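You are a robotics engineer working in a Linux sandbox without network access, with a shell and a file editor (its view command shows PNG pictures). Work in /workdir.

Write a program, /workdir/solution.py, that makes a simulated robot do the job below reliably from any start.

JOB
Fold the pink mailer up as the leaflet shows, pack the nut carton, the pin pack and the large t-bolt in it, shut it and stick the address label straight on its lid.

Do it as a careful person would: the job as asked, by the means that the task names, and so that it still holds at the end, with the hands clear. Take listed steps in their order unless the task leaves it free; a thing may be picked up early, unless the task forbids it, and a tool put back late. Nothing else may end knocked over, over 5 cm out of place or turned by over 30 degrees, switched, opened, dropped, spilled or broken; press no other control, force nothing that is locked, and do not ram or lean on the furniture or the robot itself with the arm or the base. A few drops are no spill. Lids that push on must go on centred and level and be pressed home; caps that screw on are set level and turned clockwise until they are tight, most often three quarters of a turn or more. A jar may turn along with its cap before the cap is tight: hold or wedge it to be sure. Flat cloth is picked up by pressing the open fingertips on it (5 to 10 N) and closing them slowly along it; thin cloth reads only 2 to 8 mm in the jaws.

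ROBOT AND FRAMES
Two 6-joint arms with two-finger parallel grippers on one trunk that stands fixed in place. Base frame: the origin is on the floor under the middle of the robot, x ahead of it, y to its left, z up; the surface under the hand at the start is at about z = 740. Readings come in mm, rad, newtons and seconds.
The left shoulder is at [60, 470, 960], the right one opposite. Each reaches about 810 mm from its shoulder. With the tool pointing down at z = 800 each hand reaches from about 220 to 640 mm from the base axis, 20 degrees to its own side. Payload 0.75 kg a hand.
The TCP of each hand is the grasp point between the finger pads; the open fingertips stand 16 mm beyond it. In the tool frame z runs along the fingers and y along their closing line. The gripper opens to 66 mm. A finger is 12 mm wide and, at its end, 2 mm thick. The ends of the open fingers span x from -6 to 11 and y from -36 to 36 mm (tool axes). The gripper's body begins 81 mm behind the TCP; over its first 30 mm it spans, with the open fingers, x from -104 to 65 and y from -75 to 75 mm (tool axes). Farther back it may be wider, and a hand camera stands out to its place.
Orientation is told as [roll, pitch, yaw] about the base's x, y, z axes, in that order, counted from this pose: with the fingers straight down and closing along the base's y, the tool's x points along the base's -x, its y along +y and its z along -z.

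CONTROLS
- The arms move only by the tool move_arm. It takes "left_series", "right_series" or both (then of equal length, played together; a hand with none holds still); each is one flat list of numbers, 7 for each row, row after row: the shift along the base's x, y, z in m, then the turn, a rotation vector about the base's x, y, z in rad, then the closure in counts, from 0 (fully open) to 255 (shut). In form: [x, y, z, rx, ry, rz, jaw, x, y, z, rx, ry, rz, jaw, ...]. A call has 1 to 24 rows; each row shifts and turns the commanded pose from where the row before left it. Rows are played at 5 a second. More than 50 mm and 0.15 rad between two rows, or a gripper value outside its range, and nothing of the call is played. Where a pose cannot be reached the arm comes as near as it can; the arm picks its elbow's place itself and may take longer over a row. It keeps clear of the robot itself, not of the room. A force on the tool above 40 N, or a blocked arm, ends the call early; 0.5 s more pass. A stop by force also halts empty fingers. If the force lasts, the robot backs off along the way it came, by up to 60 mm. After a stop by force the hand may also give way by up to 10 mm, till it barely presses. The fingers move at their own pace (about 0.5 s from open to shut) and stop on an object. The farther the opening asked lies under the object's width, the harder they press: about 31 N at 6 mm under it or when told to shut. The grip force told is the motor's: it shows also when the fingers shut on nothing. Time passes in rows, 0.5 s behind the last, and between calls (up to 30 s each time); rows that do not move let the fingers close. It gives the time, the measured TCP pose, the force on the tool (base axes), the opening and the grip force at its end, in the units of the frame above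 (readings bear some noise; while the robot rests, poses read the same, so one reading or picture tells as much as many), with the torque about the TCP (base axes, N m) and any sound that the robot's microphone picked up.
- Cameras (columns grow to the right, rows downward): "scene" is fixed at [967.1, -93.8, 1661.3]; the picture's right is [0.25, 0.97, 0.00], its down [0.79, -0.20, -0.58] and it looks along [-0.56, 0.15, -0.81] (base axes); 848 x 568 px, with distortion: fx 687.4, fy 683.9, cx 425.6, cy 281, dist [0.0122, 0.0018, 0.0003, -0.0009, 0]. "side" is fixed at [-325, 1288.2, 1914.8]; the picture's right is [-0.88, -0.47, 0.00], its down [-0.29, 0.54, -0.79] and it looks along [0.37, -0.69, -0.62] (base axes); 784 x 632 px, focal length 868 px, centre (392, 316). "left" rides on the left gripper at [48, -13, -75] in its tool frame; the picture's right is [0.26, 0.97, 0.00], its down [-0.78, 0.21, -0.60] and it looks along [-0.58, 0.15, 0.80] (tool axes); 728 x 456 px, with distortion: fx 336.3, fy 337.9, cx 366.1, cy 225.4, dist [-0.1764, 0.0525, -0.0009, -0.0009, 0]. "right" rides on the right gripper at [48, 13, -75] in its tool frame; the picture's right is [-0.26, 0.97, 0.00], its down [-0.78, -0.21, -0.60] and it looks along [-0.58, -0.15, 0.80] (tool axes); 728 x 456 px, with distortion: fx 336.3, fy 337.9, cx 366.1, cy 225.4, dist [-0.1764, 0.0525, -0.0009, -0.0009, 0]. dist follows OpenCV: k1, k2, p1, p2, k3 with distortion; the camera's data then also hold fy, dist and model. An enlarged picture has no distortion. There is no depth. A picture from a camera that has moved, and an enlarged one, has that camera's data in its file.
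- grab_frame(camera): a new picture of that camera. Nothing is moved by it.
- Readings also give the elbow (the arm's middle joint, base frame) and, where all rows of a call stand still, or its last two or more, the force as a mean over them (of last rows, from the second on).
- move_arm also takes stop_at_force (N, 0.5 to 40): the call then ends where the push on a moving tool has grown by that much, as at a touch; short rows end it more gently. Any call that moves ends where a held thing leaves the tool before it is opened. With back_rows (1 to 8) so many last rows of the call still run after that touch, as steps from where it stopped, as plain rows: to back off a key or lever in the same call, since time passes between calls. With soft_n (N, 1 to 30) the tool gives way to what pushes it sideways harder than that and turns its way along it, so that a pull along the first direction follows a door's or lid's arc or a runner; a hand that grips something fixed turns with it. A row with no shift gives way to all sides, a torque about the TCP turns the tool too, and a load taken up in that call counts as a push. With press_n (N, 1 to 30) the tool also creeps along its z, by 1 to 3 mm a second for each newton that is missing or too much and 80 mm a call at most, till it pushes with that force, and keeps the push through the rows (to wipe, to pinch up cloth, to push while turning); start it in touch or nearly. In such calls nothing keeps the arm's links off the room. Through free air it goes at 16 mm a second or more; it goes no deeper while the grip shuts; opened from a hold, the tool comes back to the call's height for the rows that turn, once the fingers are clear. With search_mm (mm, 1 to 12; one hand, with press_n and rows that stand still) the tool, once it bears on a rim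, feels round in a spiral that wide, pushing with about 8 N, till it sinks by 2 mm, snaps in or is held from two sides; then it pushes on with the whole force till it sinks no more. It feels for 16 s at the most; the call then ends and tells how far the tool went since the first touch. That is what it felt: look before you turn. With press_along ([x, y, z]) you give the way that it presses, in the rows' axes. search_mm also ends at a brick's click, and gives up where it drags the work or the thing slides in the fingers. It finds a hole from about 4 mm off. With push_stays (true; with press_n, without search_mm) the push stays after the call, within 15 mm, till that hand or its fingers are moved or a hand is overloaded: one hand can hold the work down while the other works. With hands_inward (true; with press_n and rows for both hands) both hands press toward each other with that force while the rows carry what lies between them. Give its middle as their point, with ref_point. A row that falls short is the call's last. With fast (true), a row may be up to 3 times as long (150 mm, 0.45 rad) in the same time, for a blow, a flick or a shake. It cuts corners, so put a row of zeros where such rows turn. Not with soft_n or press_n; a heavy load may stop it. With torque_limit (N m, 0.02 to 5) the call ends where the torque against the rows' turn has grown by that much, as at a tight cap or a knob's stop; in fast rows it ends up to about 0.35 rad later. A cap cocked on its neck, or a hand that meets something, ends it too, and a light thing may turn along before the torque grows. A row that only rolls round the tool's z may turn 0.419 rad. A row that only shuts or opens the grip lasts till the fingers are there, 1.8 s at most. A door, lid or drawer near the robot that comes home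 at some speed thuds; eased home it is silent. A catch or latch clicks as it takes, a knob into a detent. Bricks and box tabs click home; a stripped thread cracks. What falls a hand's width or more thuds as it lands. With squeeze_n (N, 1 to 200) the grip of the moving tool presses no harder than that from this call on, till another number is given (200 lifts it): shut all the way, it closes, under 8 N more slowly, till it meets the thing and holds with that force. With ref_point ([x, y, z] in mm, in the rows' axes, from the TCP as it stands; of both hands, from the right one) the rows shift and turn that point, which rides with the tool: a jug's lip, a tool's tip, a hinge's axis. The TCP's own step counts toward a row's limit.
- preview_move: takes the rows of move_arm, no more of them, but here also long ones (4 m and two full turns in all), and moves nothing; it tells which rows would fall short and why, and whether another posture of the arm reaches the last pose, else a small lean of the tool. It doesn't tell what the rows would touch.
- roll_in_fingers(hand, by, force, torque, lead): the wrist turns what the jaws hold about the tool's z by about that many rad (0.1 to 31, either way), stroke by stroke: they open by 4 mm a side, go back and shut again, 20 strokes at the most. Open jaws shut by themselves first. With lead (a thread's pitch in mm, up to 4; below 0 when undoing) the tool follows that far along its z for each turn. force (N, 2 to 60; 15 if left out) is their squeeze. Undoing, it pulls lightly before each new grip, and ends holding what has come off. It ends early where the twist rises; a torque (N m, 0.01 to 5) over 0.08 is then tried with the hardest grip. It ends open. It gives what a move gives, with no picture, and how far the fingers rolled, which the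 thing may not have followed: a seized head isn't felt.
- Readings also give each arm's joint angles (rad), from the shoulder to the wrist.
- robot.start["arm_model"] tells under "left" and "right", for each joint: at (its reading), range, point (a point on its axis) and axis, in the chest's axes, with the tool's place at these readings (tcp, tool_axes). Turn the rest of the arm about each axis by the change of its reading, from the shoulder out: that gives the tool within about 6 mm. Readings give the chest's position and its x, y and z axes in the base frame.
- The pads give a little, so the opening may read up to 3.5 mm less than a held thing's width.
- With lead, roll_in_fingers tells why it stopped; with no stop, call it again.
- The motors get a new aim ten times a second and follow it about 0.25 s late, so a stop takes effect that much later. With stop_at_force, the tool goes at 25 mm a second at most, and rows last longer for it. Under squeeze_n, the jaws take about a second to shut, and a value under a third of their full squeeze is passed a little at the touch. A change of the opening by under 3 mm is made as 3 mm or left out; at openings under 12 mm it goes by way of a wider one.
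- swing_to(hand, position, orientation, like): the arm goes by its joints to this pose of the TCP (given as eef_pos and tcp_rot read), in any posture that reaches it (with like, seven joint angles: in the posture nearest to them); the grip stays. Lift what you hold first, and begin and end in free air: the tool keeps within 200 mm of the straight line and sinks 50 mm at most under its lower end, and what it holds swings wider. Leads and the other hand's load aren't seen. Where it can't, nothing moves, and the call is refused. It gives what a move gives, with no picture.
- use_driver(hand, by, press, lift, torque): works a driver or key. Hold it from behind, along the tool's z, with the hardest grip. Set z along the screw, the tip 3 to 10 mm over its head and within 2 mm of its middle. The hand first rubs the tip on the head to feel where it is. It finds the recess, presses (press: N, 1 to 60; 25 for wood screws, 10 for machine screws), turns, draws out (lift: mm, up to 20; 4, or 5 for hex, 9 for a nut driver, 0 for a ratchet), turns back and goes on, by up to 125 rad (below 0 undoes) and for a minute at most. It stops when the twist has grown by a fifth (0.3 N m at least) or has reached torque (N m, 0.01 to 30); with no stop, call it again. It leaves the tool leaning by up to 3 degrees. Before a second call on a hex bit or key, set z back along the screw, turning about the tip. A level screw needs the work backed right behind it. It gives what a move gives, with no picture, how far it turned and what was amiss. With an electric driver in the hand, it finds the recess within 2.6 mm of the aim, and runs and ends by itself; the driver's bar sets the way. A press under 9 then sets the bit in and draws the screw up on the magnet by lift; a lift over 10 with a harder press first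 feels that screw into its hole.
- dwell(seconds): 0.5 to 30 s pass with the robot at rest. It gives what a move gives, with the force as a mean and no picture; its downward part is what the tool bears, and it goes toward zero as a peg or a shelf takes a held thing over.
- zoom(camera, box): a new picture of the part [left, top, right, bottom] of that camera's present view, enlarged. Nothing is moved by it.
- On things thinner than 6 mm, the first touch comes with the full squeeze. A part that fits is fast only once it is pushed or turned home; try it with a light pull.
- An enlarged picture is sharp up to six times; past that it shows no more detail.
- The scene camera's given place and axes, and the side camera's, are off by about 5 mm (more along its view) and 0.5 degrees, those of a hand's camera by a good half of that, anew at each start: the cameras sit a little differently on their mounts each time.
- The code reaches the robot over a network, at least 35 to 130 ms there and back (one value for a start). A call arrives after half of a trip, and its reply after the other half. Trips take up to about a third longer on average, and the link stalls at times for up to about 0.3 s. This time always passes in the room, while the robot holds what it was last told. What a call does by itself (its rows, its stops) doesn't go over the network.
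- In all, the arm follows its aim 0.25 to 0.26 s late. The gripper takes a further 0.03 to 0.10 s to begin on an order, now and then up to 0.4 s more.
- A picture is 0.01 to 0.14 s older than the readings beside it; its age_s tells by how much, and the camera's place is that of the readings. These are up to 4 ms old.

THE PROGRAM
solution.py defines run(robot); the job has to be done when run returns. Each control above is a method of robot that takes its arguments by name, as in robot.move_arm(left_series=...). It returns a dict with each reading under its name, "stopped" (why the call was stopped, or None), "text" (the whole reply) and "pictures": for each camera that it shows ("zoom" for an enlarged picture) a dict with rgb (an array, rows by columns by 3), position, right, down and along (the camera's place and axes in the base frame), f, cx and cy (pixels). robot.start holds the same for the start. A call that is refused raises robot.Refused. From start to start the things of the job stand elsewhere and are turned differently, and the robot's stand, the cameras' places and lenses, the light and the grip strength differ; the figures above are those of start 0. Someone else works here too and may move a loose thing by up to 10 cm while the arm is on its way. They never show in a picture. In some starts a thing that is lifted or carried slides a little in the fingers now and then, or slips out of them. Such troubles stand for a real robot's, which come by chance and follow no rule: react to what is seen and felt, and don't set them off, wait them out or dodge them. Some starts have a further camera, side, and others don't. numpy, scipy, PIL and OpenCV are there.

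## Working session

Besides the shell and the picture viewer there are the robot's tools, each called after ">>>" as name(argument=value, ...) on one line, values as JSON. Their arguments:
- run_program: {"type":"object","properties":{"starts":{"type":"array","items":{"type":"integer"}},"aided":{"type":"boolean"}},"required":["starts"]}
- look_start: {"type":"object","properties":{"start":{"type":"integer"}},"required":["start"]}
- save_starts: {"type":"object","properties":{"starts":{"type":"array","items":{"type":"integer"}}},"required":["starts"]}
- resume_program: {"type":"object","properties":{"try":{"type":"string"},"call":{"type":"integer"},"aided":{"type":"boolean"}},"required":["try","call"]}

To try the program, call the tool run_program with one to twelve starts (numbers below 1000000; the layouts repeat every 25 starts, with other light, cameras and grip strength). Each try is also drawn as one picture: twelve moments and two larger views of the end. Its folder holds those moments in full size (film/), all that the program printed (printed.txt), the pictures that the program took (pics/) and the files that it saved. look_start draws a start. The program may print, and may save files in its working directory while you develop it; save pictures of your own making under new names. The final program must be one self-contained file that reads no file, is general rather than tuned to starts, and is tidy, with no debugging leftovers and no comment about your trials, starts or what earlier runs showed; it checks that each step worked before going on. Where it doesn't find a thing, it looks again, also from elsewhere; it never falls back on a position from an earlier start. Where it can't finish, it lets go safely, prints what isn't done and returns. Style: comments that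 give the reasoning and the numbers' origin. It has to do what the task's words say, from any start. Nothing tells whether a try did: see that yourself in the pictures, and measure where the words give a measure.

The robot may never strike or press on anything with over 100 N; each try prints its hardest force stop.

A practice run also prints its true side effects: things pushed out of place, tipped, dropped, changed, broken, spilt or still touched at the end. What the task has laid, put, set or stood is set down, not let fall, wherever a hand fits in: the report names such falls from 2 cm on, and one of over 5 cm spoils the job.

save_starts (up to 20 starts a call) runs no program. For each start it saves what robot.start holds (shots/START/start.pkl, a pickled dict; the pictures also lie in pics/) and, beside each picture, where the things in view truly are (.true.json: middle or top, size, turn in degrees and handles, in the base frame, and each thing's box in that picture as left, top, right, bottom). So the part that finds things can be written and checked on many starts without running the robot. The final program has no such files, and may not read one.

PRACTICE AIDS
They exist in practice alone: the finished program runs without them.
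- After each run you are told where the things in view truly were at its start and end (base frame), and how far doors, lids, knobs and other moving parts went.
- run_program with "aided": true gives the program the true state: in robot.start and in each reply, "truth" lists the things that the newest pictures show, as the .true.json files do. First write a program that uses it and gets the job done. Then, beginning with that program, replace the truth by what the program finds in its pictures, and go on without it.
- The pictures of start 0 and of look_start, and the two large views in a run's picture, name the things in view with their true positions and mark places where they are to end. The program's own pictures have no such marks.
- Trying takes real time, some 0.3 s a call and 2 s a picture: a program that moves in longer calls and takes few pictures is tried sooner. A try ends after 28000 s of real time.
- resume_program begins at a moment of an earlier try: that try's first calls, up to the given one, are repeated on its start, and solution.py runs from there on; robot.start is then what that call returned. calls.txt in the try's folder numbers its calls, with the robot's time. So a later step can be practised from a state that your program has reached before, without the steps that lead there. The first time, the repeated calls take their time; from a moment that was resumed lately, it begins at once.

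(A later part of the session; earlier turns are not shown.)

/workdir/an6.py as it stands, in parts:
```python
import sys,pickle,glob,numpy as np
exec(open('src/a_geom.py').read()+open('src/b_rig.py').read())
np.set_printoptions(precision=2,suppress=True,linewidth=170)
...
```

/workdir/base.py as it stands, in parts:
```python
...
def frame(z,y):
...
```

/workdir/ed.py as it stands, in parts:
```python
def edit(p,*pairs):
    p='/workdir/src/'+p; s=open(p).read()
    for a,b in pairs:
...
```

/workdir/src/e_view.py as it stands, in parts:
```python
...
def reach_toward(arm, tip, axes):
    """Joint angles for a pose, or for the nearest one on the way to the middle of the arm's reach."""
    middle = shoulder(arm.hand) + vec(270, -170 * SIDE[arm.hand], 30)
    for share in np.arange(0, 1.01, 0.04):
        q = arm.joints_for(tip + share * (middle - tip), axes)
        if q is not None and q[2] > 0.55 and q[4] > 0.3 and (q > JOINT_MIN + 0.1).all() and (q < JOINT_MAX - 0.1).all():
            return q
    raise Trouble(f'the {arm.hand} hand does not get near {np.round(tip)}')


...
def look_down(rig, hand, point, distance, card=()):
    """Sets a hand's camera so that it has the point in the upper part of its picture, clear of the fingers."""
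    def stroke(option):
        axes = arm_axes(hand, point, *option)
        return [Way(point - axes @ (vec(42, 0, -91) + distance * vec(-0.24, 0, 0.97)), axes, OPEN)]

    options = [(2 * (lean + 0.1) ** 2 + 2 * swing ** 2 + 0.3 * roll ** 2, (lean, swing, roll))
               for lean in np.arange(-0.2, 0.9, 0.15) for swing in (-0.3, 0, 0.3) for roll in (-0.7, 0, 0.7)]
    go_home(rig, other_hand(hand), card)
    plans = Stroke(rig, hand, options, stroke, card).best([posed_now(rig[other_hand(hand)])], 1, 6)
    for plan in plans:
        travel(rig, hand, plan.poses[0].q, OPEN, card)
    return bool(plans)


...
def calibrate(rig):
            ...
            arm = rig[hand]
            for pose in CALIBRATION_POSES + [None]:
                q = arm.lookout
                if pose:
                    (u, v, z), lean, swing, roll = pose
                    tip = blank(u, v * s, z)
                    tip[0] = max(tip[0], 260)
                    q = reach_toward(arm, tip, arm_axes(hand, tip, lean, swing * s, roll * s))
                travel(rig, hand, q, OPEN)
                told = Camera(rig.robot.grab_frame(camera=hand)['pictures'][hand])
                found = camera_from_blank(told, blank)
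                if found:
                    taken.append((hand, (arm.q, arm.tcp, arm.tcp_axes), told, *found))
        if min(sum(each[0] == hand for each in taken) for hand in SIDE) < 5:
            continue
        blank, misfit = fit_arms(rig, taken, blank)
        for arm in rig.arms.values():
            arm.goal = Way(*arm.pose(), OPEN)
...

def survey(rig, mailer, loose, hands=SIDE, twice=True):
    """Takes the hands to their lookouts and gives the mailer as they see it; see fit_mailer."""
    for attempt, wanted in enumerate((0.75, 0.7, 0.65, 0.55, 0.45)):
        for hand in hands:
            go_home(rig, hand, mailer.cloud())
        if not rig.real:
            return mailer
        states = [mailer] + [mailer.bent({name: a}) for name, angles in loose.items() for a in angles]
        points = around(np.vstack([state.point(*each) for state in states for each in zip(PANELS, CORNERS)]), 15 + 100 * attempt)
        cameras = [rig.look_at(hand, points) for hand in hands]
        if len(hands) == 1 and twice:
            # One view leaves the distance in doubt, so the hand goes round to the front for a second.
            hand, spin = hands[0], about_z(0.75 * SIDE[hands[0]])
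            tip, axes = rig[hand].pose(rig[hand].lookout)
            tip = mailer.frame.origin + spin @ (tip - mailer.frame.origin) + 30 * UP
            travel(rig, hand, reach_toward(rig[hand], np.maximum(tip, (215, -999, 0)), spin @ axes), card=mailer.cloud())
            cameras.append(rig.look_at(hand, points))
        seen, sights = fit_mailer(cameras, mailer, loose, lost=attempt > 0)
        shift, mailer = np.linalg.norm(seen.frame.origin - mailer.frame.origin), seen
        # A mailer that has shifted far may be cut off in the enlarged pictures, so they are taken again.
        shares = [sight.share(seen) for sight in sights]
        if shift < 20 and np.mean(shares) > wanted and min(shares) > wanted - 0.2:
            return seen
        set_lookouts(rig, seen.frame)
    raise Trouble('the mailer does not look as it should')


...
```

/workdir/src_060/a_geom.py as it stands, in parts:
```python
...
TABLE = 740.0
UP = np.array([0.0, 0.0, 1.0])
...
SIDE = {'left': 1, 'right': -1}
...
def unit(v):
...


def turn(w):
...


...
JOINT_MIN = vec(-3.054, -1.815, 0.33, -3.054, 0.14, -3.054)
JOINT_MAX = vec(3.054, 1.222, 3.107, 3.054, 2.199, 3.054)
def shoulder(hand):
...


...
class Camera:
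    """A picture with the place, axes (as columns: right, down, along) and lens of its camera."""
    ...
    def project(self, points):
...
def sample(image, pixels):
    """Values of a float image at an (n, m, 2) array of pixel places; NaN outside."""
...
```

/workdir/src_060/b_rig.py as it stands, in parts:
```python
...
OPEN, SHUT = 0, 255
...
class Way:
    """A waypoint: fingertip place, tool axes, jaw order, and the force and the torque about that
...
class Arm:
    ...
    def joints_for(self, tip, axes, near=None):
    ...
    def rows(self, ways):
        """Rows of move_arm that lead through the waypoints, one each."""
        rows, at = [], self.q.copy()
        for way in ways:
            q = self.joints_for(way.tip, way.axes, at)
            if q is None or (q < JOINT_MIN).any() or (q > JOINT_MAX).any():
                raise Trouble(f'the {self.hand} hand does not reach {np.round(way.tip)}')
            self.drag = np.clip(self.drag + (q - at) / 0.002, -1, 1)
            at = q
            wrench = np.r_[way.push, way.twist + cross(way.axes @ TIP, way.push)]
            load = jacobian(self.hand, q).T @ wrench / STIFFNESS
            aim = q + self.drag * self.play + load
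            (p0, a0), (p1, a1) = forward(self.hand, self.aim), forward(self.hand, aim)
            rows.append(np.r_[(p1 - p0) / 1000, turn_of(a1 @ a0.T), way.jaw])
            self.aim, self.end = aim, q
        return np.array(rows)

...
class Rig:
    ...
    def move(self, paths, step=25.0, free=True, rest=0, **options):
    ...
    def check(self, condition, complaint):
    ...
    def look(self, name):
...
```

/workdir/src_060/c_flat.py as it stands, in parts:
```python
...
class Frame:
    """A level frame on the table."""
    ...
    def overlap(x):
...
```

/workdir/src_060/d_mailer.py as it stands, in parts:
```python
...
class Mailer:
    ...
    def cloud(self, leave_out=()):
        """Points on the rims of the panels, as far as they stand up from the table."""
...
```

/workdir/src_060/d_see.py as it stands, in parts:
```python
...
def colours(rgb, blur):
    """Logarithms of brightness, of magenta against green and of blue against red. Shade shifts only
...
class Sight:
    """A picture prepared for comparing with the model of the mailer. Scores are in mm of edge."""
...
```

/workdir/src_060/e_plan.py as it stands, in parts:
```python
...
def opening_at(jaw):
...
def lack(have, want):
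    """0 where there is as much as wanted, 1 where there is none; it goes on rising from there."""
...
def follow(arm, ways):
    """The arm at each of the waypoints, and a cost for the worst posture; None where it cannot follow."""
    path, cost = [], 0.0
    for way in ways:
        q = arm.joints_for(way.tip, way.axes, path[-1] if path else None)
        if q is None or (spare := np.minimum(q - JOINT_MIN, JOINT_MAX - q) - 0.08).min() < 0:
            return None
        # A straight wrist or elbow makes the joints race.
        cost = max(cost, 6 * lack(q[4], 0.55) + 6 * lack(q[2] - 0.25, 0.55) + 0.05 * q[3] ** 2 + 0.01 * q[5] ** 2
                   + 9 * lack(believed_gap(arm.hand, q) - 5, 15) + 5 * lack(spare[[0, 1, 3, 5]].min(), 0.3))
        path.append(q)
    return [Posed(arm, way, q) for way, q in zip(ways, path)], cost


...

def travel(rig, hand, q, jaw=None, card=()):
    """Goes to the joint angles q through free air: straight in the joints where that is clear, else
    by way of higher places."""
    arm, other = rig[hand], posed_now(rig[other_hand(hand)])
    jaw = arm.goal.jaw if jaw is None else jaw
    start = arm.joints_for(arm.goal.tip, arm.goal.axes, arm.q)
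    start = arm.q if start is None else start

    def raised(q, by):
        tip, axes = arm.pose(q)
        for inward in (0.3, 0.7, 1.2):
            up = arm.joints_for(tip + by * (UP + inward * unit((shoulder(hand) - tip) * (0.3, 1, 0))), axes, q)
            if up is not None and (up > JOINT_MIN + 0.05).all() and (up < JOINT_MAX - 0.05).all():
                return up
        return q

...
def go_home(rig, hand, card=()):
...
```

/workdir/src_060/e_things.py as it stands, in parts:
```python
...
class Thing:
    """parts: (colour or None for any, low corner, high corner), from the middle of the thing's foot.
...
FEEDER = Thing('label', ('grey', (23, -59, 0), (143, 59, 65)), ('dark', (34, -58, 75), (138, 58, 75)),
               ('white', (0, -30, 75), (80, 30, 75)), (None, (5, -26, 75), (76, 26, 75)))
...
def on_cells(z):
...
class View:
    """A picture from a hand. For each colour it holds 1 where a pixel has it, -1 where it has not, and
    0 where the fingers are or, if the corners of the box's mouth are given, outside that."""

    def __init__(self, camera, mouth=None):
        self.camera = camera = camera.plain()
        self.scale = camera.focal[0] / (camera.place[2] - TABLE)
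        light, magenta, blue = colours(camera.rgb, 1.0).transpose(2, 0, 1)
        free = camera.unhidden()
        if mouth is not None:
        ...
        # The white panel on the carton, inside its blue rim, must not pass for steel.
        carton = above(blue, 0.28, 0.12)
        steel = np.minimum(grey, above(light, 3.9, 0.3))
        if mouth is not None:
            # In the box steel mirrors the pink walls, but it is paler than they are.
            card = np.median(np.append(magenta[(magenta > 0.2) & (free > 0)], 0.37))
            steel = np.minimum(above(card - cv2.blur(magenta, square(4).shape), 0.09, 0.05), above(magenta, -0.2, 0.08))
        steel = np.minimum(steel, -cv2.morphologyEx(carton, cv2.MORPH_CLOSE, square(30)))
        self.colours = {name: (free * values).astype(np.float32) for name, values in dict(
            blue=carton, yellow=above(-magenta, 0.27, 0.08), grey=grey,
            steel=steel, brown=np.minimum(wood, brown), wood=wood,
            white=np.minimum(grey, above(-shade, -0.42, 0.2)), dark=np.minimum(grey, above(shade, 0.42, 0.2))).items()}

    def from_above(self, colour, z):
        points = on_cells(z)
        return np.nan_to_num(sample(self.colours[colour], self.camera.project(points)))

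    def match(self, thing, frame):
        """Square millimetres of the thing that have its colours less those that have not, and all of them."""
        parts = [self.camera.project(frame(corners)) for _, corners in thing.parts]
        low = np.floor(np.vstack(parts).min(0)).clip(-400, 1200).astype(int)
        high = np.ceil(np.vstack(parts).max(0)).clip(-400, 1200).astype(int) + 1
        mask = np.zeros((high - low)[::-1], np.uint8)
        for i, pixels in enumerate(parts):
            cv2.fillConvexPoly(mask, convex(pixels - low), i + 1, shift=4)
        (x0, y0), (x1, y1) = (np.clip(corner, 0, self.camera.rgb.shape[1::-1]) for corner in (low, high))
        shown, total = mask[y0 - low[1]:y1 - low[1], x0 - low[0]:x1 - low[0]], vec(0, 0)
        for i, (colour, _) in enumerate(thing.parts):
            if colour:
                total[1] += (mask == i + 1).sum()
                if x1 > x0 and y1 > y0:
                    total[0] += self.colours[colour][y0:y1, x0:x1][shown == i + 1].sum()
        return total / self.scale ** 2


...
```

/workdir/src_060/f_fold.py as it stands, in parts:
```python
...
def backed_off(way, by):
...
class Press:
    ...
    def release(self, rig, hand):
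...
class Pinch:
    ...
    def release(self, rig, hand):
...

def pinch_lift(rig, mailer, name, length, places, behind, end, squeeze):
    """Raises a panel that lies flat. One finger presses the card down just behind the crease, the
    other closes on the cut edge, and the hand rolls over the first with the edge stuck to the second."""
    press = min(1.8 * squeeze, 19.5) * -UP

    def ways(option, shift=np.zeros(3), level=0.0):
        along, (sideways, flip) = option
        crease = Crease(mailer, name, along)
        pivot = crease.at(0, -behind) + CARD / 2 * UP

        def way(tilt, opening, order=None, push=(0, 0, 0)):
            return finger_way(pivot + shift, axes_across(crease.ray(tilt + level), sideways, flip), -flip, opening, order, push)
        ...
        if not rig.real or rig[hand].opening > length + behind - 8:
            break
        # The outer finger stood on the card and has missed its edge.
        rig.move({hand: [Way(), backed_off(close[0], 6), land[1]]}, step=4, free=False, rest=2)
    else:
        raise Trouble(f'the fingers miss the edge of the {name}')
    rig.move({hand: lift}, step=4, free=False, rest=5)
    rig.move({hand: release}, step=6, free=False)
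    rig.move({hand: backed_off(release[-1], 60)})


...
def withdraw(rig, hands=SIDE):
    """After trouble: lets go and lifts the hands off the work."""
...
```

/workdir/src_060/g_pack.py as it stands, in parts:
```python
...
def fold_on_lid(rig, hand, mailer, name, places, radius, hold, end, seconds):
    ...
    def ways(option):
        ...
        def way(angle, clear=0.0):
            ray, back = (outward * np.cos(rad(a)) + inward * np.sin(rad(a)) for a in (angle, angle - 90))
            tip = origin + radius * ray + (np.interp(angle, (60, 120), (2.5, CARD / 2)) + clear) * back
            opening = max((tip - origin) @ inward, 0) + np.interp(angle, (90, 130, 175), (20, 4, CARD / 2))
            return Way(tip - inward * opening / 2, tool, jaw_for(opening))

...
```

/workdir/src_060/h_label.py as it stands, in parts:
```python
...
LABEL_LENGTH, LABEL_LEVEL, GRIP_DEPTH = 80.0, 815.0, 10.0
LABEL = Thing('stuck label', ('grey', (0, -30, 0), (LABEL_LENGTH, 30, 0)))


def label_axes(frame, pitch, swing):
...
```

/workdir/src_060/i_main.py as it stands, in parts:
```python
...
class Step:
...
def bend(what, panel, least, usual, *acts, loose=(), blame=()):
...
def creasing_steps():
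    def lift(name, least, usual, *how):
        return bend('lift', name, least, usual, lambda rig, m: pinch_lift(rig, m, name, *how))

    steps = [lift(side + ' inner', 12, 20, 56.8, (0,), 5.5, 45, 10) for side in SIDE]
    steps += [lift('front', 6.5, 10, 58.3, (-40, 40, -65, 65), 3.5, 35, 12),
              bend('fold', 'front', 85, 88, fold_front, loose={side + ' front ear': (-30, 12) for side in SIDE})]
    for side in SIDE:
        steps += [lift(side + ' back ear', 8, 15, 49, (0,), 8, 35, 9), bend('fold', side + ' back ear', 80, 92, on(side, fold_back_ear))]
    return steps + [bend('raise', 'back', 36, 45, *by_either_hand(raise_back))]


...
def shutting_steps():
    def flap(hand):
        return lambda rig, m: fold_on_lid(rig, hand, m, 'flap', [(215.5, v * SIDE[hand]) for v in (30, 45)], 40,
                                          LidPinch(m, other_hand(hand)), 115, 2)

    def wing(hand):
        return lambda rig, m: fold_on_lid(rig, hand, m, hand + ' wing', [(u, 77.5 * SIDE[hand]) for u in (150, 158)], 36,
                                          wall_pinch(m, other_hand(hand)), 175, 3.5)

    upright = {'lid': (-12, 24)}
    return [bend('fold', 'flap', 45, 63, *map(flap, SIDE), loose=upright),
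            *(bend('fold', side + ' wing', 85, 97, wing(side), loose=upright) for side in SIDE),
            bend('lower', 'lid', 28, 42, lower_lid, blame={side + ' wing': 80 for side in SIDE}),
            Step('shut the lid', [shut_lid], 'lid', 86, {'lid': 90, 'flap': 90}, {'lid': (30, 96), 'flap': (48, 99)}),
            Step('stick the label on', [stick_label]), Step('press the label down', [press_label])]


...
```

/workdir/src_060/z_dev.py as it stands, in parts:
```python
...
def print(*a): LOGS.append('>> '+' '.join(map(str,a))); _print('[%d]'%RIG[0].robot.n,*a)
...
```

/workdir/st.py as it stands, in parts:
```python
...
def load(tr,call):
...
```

View /workdir/v/a.png

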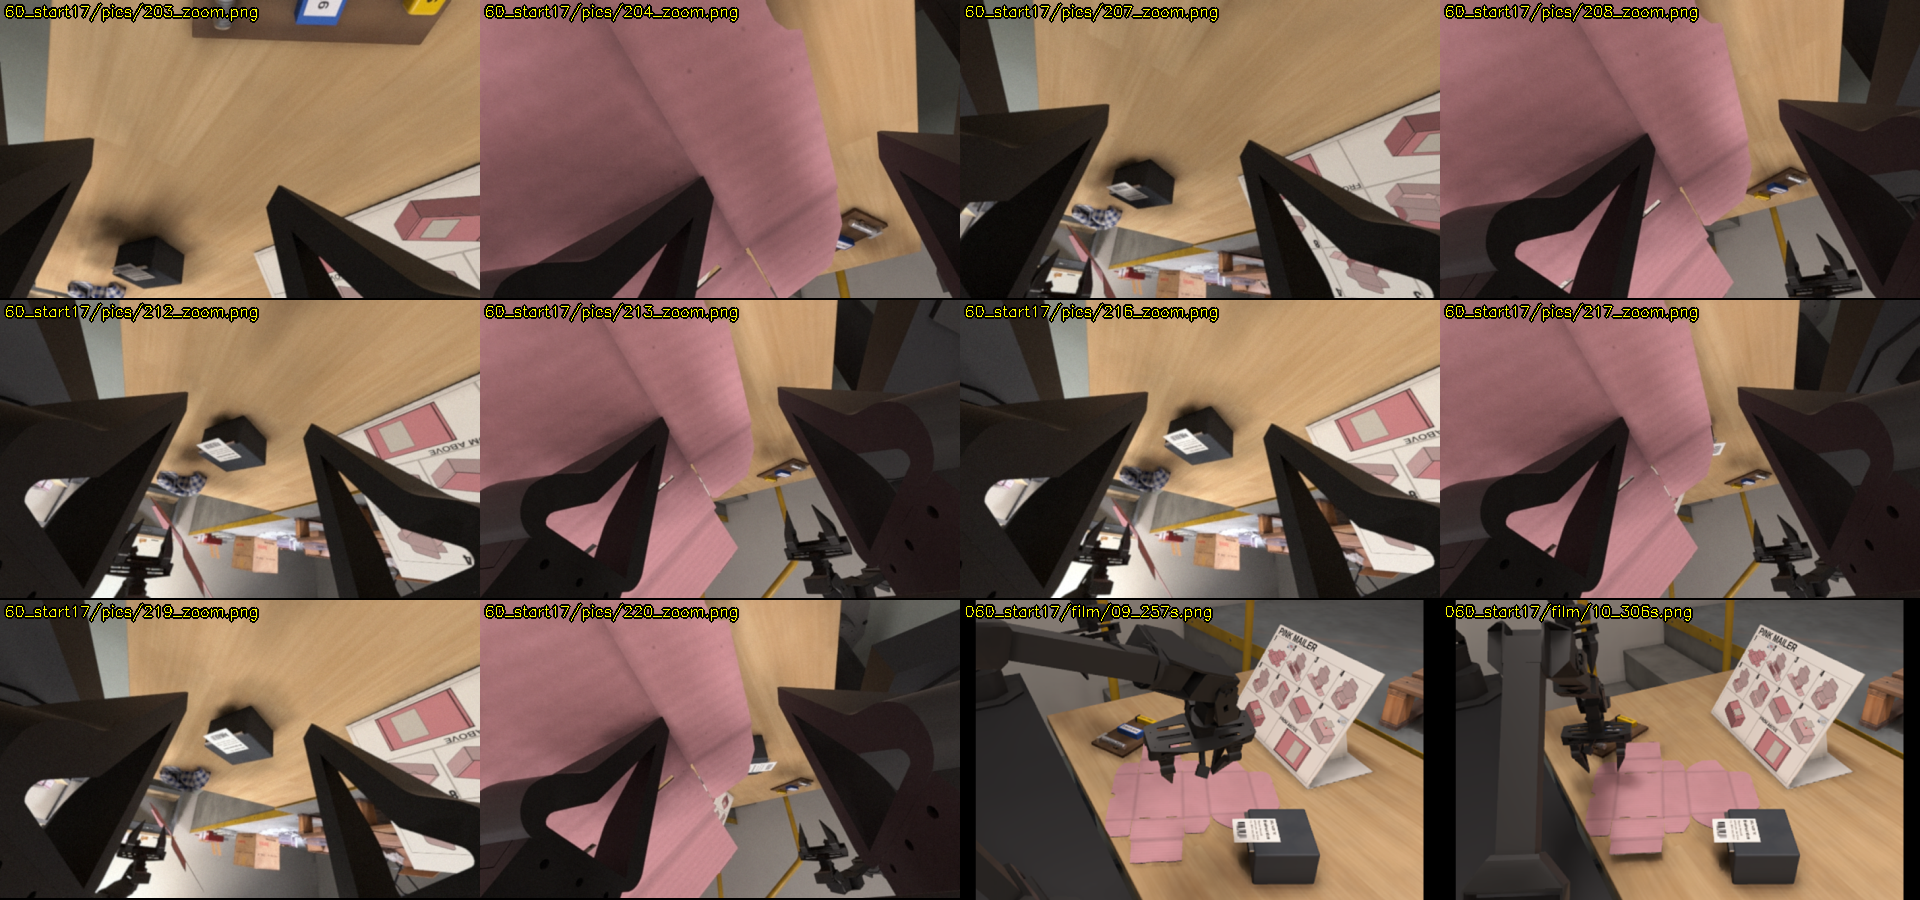

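```bash
cd /workdir; for s in 16 23; do grep -n -B5 -A3 "trouble in" runs/060_start$s/log.txt | cut -c1-250; echo; done; echo; grep -h -A1 "== lift the" runs/06*/log.txt runs/059*/log.txt | grep plan | awk '{print $2,$3,$4,$5,$6,$7,$8,$9}' | grep front | sort | uniq -c
```

```text
26- 109 == lift the front 1
27-     plan front l ([-40.0, -0.2, 1.0], 0.5)
28-       felt 0.1
29-       felt 0.6
30-   ! call 121 stopped in row 24 (left hand): the force on the tool passed its limit at 40 N (the readings are from after the stop); the commande
31:   trouble in pinch_lift 1666 ('l dP [0. 0. 0.] F [-6.  8. 24.] op 52.8', array([270.9,  49.6, 757.9])) ('r dP [-1.5  0.1  0.9] F [ 2.  0. -0.] op 64.5', array([ 298.5, -244.9,  950.9]))
32->> lift the front: a move was stopped: stopped in row 24 (left hand): the force on the tool passed its limit at 40 N (the readings are from after the stop); the commanded pose is now the measured one
33- 129  243s seen (332.6 -11.8 -20.9) true (332 -10 -20) t0 front=12/? sh [0.99, 0.98]
34- 129 == fold the front 1

23- 107 == lift the right inner 1
24-     plan right inner r ([0.0, -0.1, 1.0], 0.2)
25-       felt 0.5
26-       felt -0.5
27-   ! call 117 right hand out of reach, approached as far as the arm can: row 3 (row 3: the arm would meet the robot's body; short by 6.0 mm and 
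28:   trouble in pinch_lift 1658 ('l dP [-0.9  0.3  1.6] F [ 3. -1. -0.] op 64.8', array([309.1, 245.3, 951.6])) ('r dP [0. 0. 0.] F [ 1. -1. 24.] op 65.5', array([ 314.1, -167.8,  741.6]))
29->> lift the right inner: a move was stopped: a row fell short
30- 124  219s seen (337.3 2.1 -10.8) true (338 0 -11) t0 ri=0/0 sh [0.98, 0.98]
31- 124 == lift the right inner 2
--
41- 166 == lift the front 2
42-     plan front l ([-65.0, -0.2, 1.0], 0.6)
43-       felt -0.6
44-       felt 1.0
45-   ! call 176 stopped in row 5 (left hand): the force on the tool passed its limit at 45 N (the readings are from after the stop); the commanded
46:   trouble in pinch_lift 1659 ('l dP [0. 0. 0.] F [-8.  9. 35.] op 51.4', array([262.1,  79.4, 743.1])) ('r dP [-0.8 -1.1  1.7] F [ 0.  1. -0.] op 64.4', array([ 309.2, -226.1,  951.7]))
47->> lift the front: a move was stopped: stopped in row 5 (left hand): the force on the tool passed its limit at 45 N (the readings are from after the stop); the commanded pose is now the measured one
48- 185  336s seen (350.0 5.1 -12.1) true (350 4 -12) t0 front=4/? sh [0.98, 0.97]
49- 185 == lift the front 3
50-     plan front l ([-40.0, -0.2, 1.0], 0.3)
51-       felt 0.8
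52-       felt 0.5
53-   ! call 198 stopped in row 21 (left hand): the force on the tool passed its limit at 40 N (the readings are from after the stop); the commande
54:   trouble in pinch_lift 1666 ('l dP [0. 0. 0.] F [ 1. -1. -1.] op 56.2', array([283.7,  55.2, 755.9])) ('r dP [-0.7 -1.2  2.2] F [-1. -0.  1.] op 64.4', array([ 309.3, -226.2,  952.2]))
55->> lift the front: a move was stopped: stopped in row 21 (left hand): the force on the tool passed its limit at 40 N (the readings are from after the stop); the commanded pose is now the measured one
56- 206  376s seen (356.6 4.0 -13.5) true (357 2 -14) t0 front=9/? sh [0.98, 0.98]
57- 206 == fold the front 1


      3 front l ([-40.0, -0.2, 1.0], 0.3)  
      1 front l ([-40.0, -0.2, 1.0], 0.5)  
      1 front l ([-65.0, -0.1, 1.0], 0.4)  
      3 front l ([-65.0, -0.2, 1.0], 0.6)  
      1 front l ([-65.0, -0.2, 1.0], 0.7)  
      1 front l ([-65.0, -0.2, 1.0], 0.8)  
      2 front r ([-40.0, -0.0, 1.0], 0.0)  
      1 front r ([-40.0, -0.1, 1.0], 0.1)  
      1 front r ([-40.0, 0.1, 1.0], 0.1)  
      1 front r ([-40.0, 0.2, 1.0], 0.2)  
      4 front r ([-40.0, 0.2, 1.0], 0.3)  
      1 front r ([-40.0, 0.3, 1.0], 0.6)  
      1 front r ([-65.0, -0.0, 1.0], 0.2)  
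      1 front r ([40.0, -0.0, 1.0], 0.1)  
      1 front r ([65.0, -0.0, 1.0], 0.3)  
```

```bash
cd /workdir; for s in 13 18; do awk '/== fold the flap/{f=1} f' runs/060_start$s/log.txt | grep -v "share\|plan" | cut -c1-170 | head -60; echo; done; for s in 16 23; do awk '/== fold the flap/{f=1} f' runs/060_start$s/log.txt | grep  "seen\|label\|shut_lid" | grep -v share| cut -c1-170; done
```

```text
 922 == fold the flap 1
 946 2082s seen (389.9 -23.0 -6.6) true (386 -23 -7) t0 lid=-5/? flap=61/63 sh [0.92, 0.8]
 946 == fold the left wing 1
 968 2140s seen (392.3 -21.1 -6.4) true (388 -23 -6) t0 lid=9/? lw=27/21 sh [0.94, 0.83]
 968 == fold the left wing 2
 990 2189s seen (387.7 -26.1 -8.9) true (383 -26 -9) t0 lid=3/? lw=98/96 sh [0.93, 0.85]
 990 == fold the right wing 1
1012 2243s seen (383.9 -24.7 -9.7) true (380 -25 -10) t0 lid=8/? lw=98/78 rw=22/21 sh [0.93, 0.82]
1012 == fold the right wing 2
1034 2296s seen (383.8 -21.3 -10.0) true (379 -22 -10) t0 lid=4/? lt=90/86 lw=98/79 rw=101/98 sh [0.92, 0.86]
1034 == lower the lid 1
1038     lower_lid 2214 true (379 -22 -10) t0 back=89 lid=5 flap=61 lt=86 lw=79 rw=98 r dP [-0.5  0.3 -4.1] F [ 0. -0.  2.] op 0.0
1041     lower_lid 2215 true (306 10 -37) t0 back=90 lid=10 flap=78 lt=87 li=92 lw=79 rw=98 r dP [-3.1 -1.6  1.2] F [1. 1. 5.] op 0.0
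1043     lower_lid 2216 true (306 10 -37) t0 back=90 lid=9 flap=63 lt=87 li=92 lw=79 rw=98 r dP [ 0.3 -0.2 -2.1] F [ 1.  1. -3.] op 0.0
1054 2333s seen (309.1 11.2 -37.4) true (306 10 -37) t0 lid=10/9 lw=98/79 sh [0.94, 0.9]
  PLACE [400. -10.] 8 edge 137.5 cpu 177
1068 2371s seen (341.0 4.6 -15.4) true (337 4 -16) t0 rw=80/98 sh [0.93, 0.9]
1083 2400s seen (363.7 -2.4 -5.2) true (359 -2 -5) t0 rw=80/98 sh [0.93, 0.9]
1097 2429s seen (395.6 -9.0 6.9) true (392 -10 7) t0 rw=80/98 sh [0.93, 0.92]
1097 == fold the left wing 3
1121 2484s seen (391.1 -12.1 5.1) true (387 -13 5) t0 lid=5/? lw=111/102 rw=80/98 sh [0.93, 0.88]
1121 == fold the right wing 3
1139 2529s seen (390.6 -8.5 5.0) true (386 -9 5) t0 lid=4/? lt=90/86 li=90/93 lw=111/102 rw=107/102 sh [0.94, 0.89]
1139 == lower the lid 2
1142     lower_lid 2214 true (386 -9 5) t0 back=89 lid=5 flap=63 lt=86 lw=102 rw=102 l dP [-1.  -0.3 -5.8] F [-2.  1.  1.] op 0.0
1145     lower_lid 2215 true (386 -9 5) t0 front=89 back=91 lid=69 flap=63 lt=86 li=93 lw=102 rw=102 l dP [1.2 2.4 1.5] F [ 2. -1.  3.] op 0.0
1147     lower_lid 2216 true (386 -9 5) t0 front=89 back=91 lid=40 flap=63 lt=86 li=93 lw=102 rw=102 l dP [ 0.4  1.8 -0. ] F [-0.  0. -4.] op 0.0
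1151 2553s seen (389.2 -8.6 5.0) true (386 -9 5) t0 lid=42/? lt=90/86 li=90/93 lw=111/102 rw=107/102 sh [0.94, 0.9]
1151 == shut the lid 1
1159     shut_lid 2285 true (386 -9 5) t0 back=91 lid=41 flap=63 lt=86 li=93 lw=102 rw=102 r dP [-0.1 -1.6 -4.7] F [0. 0. 2.] op 55.0
1163     shut_lid 2287 true (392 -8 9) t0 front=89 back=91 lid=75 flap=100 lt=86 li=93 lw=102 rw=102 r dP [ 3.1 -3.6  1.4] F [-4. -6.  3.] op 35.2
1165     shut_lid 2288 true (392 -8 9) t0 front=89 back=91 lid=91 flap=88 lt=86 li=93 lw=102 r dP [-5.1 -5.  -3.4] F [-0.  2.  9.] op 66.0
1168     shut_lid 2290 true (392 -8 9) t0 front=89 back=91 lid=91 flap=88 lt=86 li=93 lw=102 r dP [-0.6  0.8  2.6] F [ 1.  1. -3.] op 66.0
1175 2601s seen (395.5 -8.9 9.6) true (392 -8 9) t0 lid=91/? flap=85/? lt=90/86 li=90/93 lw=111/102 sh [0.95, 0.94]
1175 == stick the label on 1
      label None
1179 located label [ 327.5 -429.8  740. ] 328 ([323.0, -430.0, 815.0], -32.0, 0)
      label (array([ -0.1, -20.7,  58.5]), np.float64(-1.8))
1199 2651s seen (394.7 -5.5 7.6) true (392 -5 8) t0 lt=90/86 li=90/93 lw=111/102 sh [0.95, 0.93]
1199 == press the label down 1
      label (array([  1.1, -24. ,  58.5]), np.float64(0.1))
1219 2697s seen (395.6 -5.2 8.1) true (392 -5 8) t0 lt=90/86 li=90/93 lw=111/102 sh [0.95, 0.92]

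 734 == fold the flap 1
 758 1726s seen (386.7 -37.8 -8.6) true (383 -28 -8) t0 lid=0/? flap=67/69 sh [0.93, 0.92]
 758 == fold the left wing 1
 780 1784s seen (383.9 -44.4 -8.8) true (381 -35 -8) t0 lid=-2/? lw=101/99 sh [0.93, 0.92]
 780 == fold the right wing 1
 802 1842s seen (384.8 -43.6 -10.2) true (381 -33 -9) t0 lid=9/? rw=21/22 sh [0.94, 0.87]
 802 == fold the right wing 2
 824 1897s seen (384.0 -39.9 -9.9) true (380 -31 -9) t0 lid=3/? rw=101/99 sh [0.95, 0.94]
 824 == lower the lid 1
 827     lower_lid 2214 true (380 -31 -9) t0 back=89 lid=6 flap=68 lw=99 rw=99 r dP [ -4.   -1.9 -12.7] F [5. 5. 2.] op 0.0
 830     lower_lid 2215 true (380 -31 -9) t0 front=89 back=91 lid=70 flap=68 lw=99 rw=99 r dP [ 0.8 -3.3  3.7] F [ 1. -0.  3.] op 0.0
 832     lower_lid 2216 true (380 -31 -9) t0 front=89 back=91 lid=41 flap=68 lw=99 rw=99 r dP [3.5 0.2 4.4] F [ 1.  0. -3.] op 0.0
 836 1922s seen (382.4 -40.3 -9.8) true (380 -31 -9) t0 lid=43/? sh [0.97, 0.95]
 836 == shut the lid 1
 844     shut_lid 2285 true (380 -31 -9) t0 back=91 lid=43 flap=68 lw=99 rw=99 l dP [-0.6  1.7 -5.7] F [ 1. -1.  1.] op 55.0
 848     shut_lid 2287 true (385 -31 -11) t0 front=89 back=90 lid=74 flap=103 lw=99 rw=99 l dP [2.  3.3 0.9] F [-5.  7.  3.] op 35.1
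 850     shut_lid 2288 true (385 -31 -11) t0 front=89 back=91 lid=91 flap=88 rw=99 l dP [-1.6  6.7 -4.4] F [ 2. -1.  5.] op 65.9
 853     shut_lid 2290 true (385 -31 -11) t0 front=89 back=91 lid=91 flap=88 rw=99 l dP [-0.5  0.2  2.3] F [ 1.  0. -5.] op 65.9
 860 1973s seen (387.5 -41.2 -11.6) true (385 -31 -11) t0 lid=91/? flap=91/? sh [0.97, 0.96]
 860 == stick the label on 1
      label None
 864 located label [ 326.5 -493.8  740. ] 338 ([334.0, -487.0, 815.0], -21.0, 0)
      label (array([ 11.2, -27.6,  58.5]), np.float64(0.8))
 884 2028s seen (386.4 -40.7 -11.7) true (384 -31 -11) t0 sh [0.94, 0.92]
 884 == press the label down 1
      label (array([ 12.3, -27.8,  58.5]), np.float64(0.6))
 904 2077s seen (387.5 -40.3 -11.7) true (384 -31 -11) t0 sh [0.96, 0.9]

 569 1268s seen (368.6 -19.8 -1.4) true (367 -16 -1) t0 lid=0/? flap=59/61 sh [0.91, 0.95]
 589 1315s seen (368.0 -23.3 -1.8) true (366 -20 -1) t0 lid=-1/? lw=100/98 sh [0.92, 0.95]
 609 1361s seen (365.7 -22.8 -2.4) true (364 -19 -2) t0 lid=-2/? rw=101/99 sh [0.93, 0.97]
 623 1394s seen (364.7 -22.6 -2.4) true (364 -19 -2) t0 lid=42/? sh [0.94, 0.95]
 631     shut_lid 2285 true (364 -19 -2) t0 back=91 lid=41 flap=60 lw=98 rw=98 l dP [ 0.1  1.4 -5.1] F [ 2. -0.  2.] op 55.0
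 635     shut_lid 2287 true (372 -17 -6) t0 front=89 back=90 lid=77 flap=99 lw=98 rw=98 l dP [ 4.2  4.5 -1.4] F [-4.  5.  6.] op 35.0
 637     shut_lid 2288 true (372 -17 -6) t0 front=89 back=91 lid=91 flap=88 rw=98 l dP [-0.3  3.7 -4.4] F [ 2. -2. 10.] op 66.0
 640     shut_lid 2290 true (371 -17 -6) t0 front=89 back=91 lid=91 flap=88 rw=98 l dP [-1.4  1.5 -1.4] F [ 1. -0. -4.] op 65.8
 647 1444s seen (371.9 -20.0 -6.0) true (371 -17 -6) t0 lid=92/? flap=85/? sh [0.96, 0.95]
 647 == stick the label on 1
      label None
 651 located label [ 394.4 -386.   740. ] 20 ([394.0, -382.0, 815.0], 20.0, 0)
      label (array([  8.6, -20.8,  58.5]), np.float64(-1.1))
 671 1496s seen (373.0 -17.7 -6.9) true (372 -13 -6) t0 sh [0.93, 0.93]
 671 == press the label down 1
      label (array([  8.4, -23.2,  58.5]), np.float64(0.3))
     plan label r ([0.2, 1.0, 2.4], 0.0)
 691 1543s seen (373.7 -17.1 -6.8) true (372 -13 -6) t0 sh [0.95, 0.91]
 626 1370s seen (380.0 1.8 0.8) true (379 -1 1) t0 lid=0/? flap=65/67 sh [0.9, 0.93]
 645 1416s seen (375.5 1.1 1.5) true (376 -1 1) t0 lid=-1/? lw=106/99 sh [0.93, 0.94]
 664 1462s seen (374.8 5.3 0.8) true (374 4 1) t0 lid=-1/? lw=106/99 rw=102/98 sh [0.94, 0.95]
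 676 1486s seen (373.4 5.0 0.7) true (374 4 1) t0 lid=43/? lw=106/99 rw=102/98 sh [0.94, 0.95]
 684     shut_lid 2285 true (374 4 1) t0 back=91 lid=42 flap=67 lw=99 rw=98 r dP [-0.1 -1.4 -2.6] F [1. 1. 3.] op 54.8
 688     shut_lid 2287 true (380 4 4) t0 front=89 back=90 lid=73 flap=105 lw=99 rw=98 r dP [ 6.8 -3.9  1.6] F [-4. -6.  2.] op 35.9
 690     shut_lid 2288 true (380 4 4) t0 front=89 back=91 lid=91 flap=88 lw=99 r dP [ 0.8 -6.4 -5.4] F [2. 2. 9.] op 65.9
 693     shut_lid 2290 true (380 4 4) t0 front=89 back=91 lid=91 flap=88 lw=99 r dP [1.5 0.9 3.3] F [ 0.  1. -4.] op 65.9
 700 1536s seen (378.9 5.7 3.8) true (380 4 4) t0 lid=91/? flap=85/? lw=106/99 sh [0.95, 0.97]
 700 == stick the label on 1
      label None
 704 located label [ 320.9 -323.7  740. ] 10 ([320.0, -327.0, 815.0], 10.0, 0)
      label (array([  6. , -19.6,  58.5]), np.float64(-1.4))
 724 1585s seen (378.3 9.0 2.6) true (379 7 3) t0 lw=106/99 sh [0.95, 0.94]
 724 == press the label down 1
      label (array([  6.6, -22.7,  58.5]), np.float64(-0.2))
     plan label l ([0.4, 1.0, 0.8], 0.2)
 744 1633s seen (379.9 7.8 2.9) true (380 6 3) t0 lw=106/99 sh [0.94, 0.94]
```

```bash
cd /workdir; for s in 12 15 20 21 24 13 17; do echo $s $(ls runs/060_start$s/pics | wc -l) $(stat -c %y runs/060_start$s/solution.py | cut -c12-19) $(ls -t --time-style=full-iso -l runs/060_start$s/pics | sed -n 2p | awk '{print $7,$9}') $(wc -c < runs/060_start$s/printed.txt); done; free -g | head -2
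```

```text
12 46 18:13:20 00:00:00.000000000 000_left.json 0
15 60 18:12:58 00:00:00.000000000 000_left.json 0
20 56 18:12:59 00:00:00.000000000 000_left.json 0
21 46 18:13:17 00:00:00.000000000 000_left.json 0
24 56 18:12:59 00:00:00.000000000 000_left.json 0
13 352 18:12:35 00:00:00.000000000 000_left.json 174
17 106 18:13:21 00:00:00.000000000 000_left.json 508
               total        used        free      shared  buff/cache   available
Mem:               3           0           3           0           0           3
```

```bash
cd /workdir; python - <<'E'
from ed import *
edit('b_rig.py',
("""        rows, at = [], self.q.copy()
        for way in ways:
            q = self.joints_for(way.tip, way.axes, at)
            if q is None or (q < JOINT_MIN).any() or (q > JOINT_MAX).any():""",
"""        rows, at = [], self.q.copy()
        # An arm that has come to rest beyond a limit has to get back from there.
        low, high = np.minimum(JOINT_MIN, at - 0.03), np.maximum(JOINT_MAX, at + 0.03)
        for way in ways:
            q = self.joints_for(way.tip, way.axes, at)
            if q is None or (q < low).any() or (q > high).any():"""))
edit('e_plan.py',
("""        for inward in (0.3, 0.7, 1.2):
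            up = arm.joints_for(tip + by * (UP + inward * unit((shoulder(hand) - tip) * (0.3, 1, 0))), axes, q)
            if up is not None and (up > JOINT_MIN + 0.05).all() and (up < JOINT_MAX - 0.05).all():
                return up
        return q""",
"""        for share, inward in ((1, 0.3), (1, 0.7), (1, 1.2), (0.6, 1.2)):
            up = arm.joints_for(tip + share * by * (UP + inward * unit((shoulder(hand) - tip) * (0.3, 1, 0))), axes, q)
            if is_easy(up):
                return up
        return q"""),
("""def travel(rig, hand, q, jaw=None, card=()):""",
'''def is_easy(q):
    """The arm is aimed up to 20 mm beyond where it comes to rest, so elbow and wrist need some spare."""
    return q is not None and q[2] > 0.72 and 0.3 < q[4] < 1.95 and (q > JOINT_MIN + 0.1).all() and (q < JOINT_MAX - 0.1).all()


def travel(rig, hand, q, jaw=None, card=()):'''),
("6 * lack(q[2] - 0.25, 0.55) + 0.05","6 * lack(q[2] - 0.25, 0.55) + 6 * lack(JOINT_MAX[4] - q[4], 0.3) + 0.05"))
edit('e_view.py',
("        if q is not None and q[2] > 0.55 and q[4] > 0.3 and (q > JOINT_MIN + 0.1).all() and (q < JOINT_MAX - 0.1).all():\n","        if is_easy(q):\n"),
("""        for hand in hands:
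            go_home(rig, hand, mailer.cloud())
        if not rig.real:
            return mailer
""","""        for hand in hands:
            insist(rig, hand, lambda: go_home(rig, hand, mailer.cloud()))
        if not rig.real:
            return mailer
"""),
("""def survey(rig, mailer""",'''def insist(rig, hand, move):
    """Makes a move through free air, and makes it again from higher up if it is stopped."""
    for _ in range(3 * rig.real):
        try:
            return move()
        except Trouble as trouble:
            print(trouble)
            withdraw(rig, [hand])
    move()


def survey(rig, mailer'''),
("                travel(rig, hand, q, OPEN)\n","                insist(rig, hand, lambda: travel(rig, hand, q, OPEN))\n"),
("        travel(rig, hand, plan.poses[0].q, OPEN, card)\n","        insist(rig, hand, lambda: travel(rig, hand, plan.poses[0].q, OPEN, card))\n"))
edit('e_things.py',
("{name: (free * values).astype(np.float32) for","{name: (100 * free * values).astype(np.int8) for"),
("""        points = on_cells(z)
        return np.nan_to_num(sample(self.colours[colour], self.camera.project(points)))""",
"""        return np.nan_to_num(sample(self.colours[colour] / np.float32(100), self.camera.project(on_cells(z))))"""),
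("[shown == i + 1].sum()\n","[shown == i + 1].sum() / 100\n"),
("it holds 1 where a pixel has it, -1 where it has not","it holds 100 where a pixel has it, -100 where it has not"))
edit('f_fold.py',
("min(1.8 * squeeze, 19.5)","min(1.8 * squeeze, 18)"),
("""    rig.move({hand: backed_off(release[-1], 60)})
""","""    come_off(rig, hand, mailer, release[-2], -swing[1], crease)
"""),
("""def pinch_lift(""",'''def come_off(rig, hand, mailer, way, finger, crease):
    """Lifts the hand from a waypoint. A fingertip that was pressed hard can be stuck in the card and
    take it along. It is then set down again and prised out by rocking it from side to side."""
    point = way.tip + finger * way.axes[:, 1] * opening_at(way.jaw) / 2
    lifted = Mailer(Frame(*mailer.frame.origin[:2], mailer.frame.yaw, TABLE + 65), mailer.angles)
    for rock in (0.25, 0.35, 0.45, None):
        rig.move({hand: backed_off(way, 70)})
        sight = rig.real and Sight(rig.look(hand), point)
        if not sight or sight.overlap(mailer) > sight.overlap(lifted):
            return
        rig.check(rock, 'the mailer sticks to a finger')
        spins = [turn(by * rock * crease.out) for by in (0, 1, -1, 0)]
        rig.move({hand: backed_off(way, 15)}, step=15)
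        rig.move({hand: [Way(point + (3 + 6 * rock) * UP + spin @ (way.tip - point), spin @ way.axes) for spin in spins]},
                 step=8, free=False)


def pinch_lift('''))
edit('i_main.py',("3.5, 35, 12)","3.5, 35, 11)"),
("for u in (150, 158)]","for u in (149, 156)]"),
("""            *(bend('fold', side + ' wing', 85, 97, wing(side), loose=upright) for side in SIDE),""",
"""            bend('fold', 'left wing', 85, 98, wing('left'), loose=upright),
            bend('fold', 'right wing', 85, 98, wing('right'), loose={**upright, 'left wing': (60, 111)}),"""))
edit('g_pack.py',
("            tip = origin + radius * ray +","            # Pushed too near its crease, the panel would not yield before the lid does.\n            tip = origin + (radius + np.interp(angle, (20, 60), (3, 0))) * ray +"))
edit('h_label.py',
("LABEL = Thing('stuck label', ('grey', (0, -30, 0), (LABEL_LENGTH, 30, 0)))\n",
 "LABEL = Thing('stuck label', ('grey', (0, -30, 0), (LABEL_LENGTH, 30, 0)))\nLABEL_RIM = Thing('label', *[(colour, *(corners[[0, -1]] * (1, 1, 0))) for colour, corners in FEEDER.parts[2:]])\n"))
E
cat > t_lab2.py <<'E'
from st import *
import re
def cam_of(tr,idx,rig,hand='right'):
    f=f'/workdir/runs/{tr}/pics/{idx}_{hand}'; j=json.load(open(f+'.json')); j['rgb']=cv2.imread(f+'.png')[...,::-1].copy(); told=Camera(j); return told,j
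if __name__=='__main__':
  for tr,call in (('059_start1',792),('059_start9',822),('059_start11',638)):
    print(tr,[f.split('/')[-1] for f in sorted(glob.glob(f'/workdir/runs/{tr}/pics/*_right.png'),key=lambda f:int(f.split('/')[-1].split('_')[0]))[-8:]], sorted(pickle.load(open(f'/workdir/runs/{tr}/states.pkl','rb')))[-4:])
  print(json.load(open(glob.glob('/workdir/runs/059_start9/pics/000_right.json')[0])))
E
python t_lab2.py
```

```text
059_start1 ['862_right.png', '867_right.png', '870_right.png', '874_right.png', '880_right.png', '885_right.png', '888_right.png', '891_right.png'] [770, 792, 831, 849]
059_start9 ['893_right.png', '898_right.png', '901_right.png', '904_right.png', '910_right.png', '915_right.png', '918_right.png', '921_right.png'] [797, 822, 861, 879]
059_start11 ['702_right.png', '707_right.png', '710_right.png', '713_right.png', '717_right.png', '722_right.png', '726_right.png', '729_right.png'] [617, 638, 674, 692]
{'position': [294.4, -72.0, 1072.7], 'right': [0.2481, 0.9685, -0.02], 'down': [0.7869, -0.1894, 0.5873], 'along': [0.565, -0.1614, -0.8091], 'f': 336.3, 'cx': 366.1, 'cy': 225.4, 'fy': 337.9, 'dist': [-0.1764, 0.0525, -0.0009, -0.0009, 0], 'model': 'radial', 'age_s': 0.034}
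```

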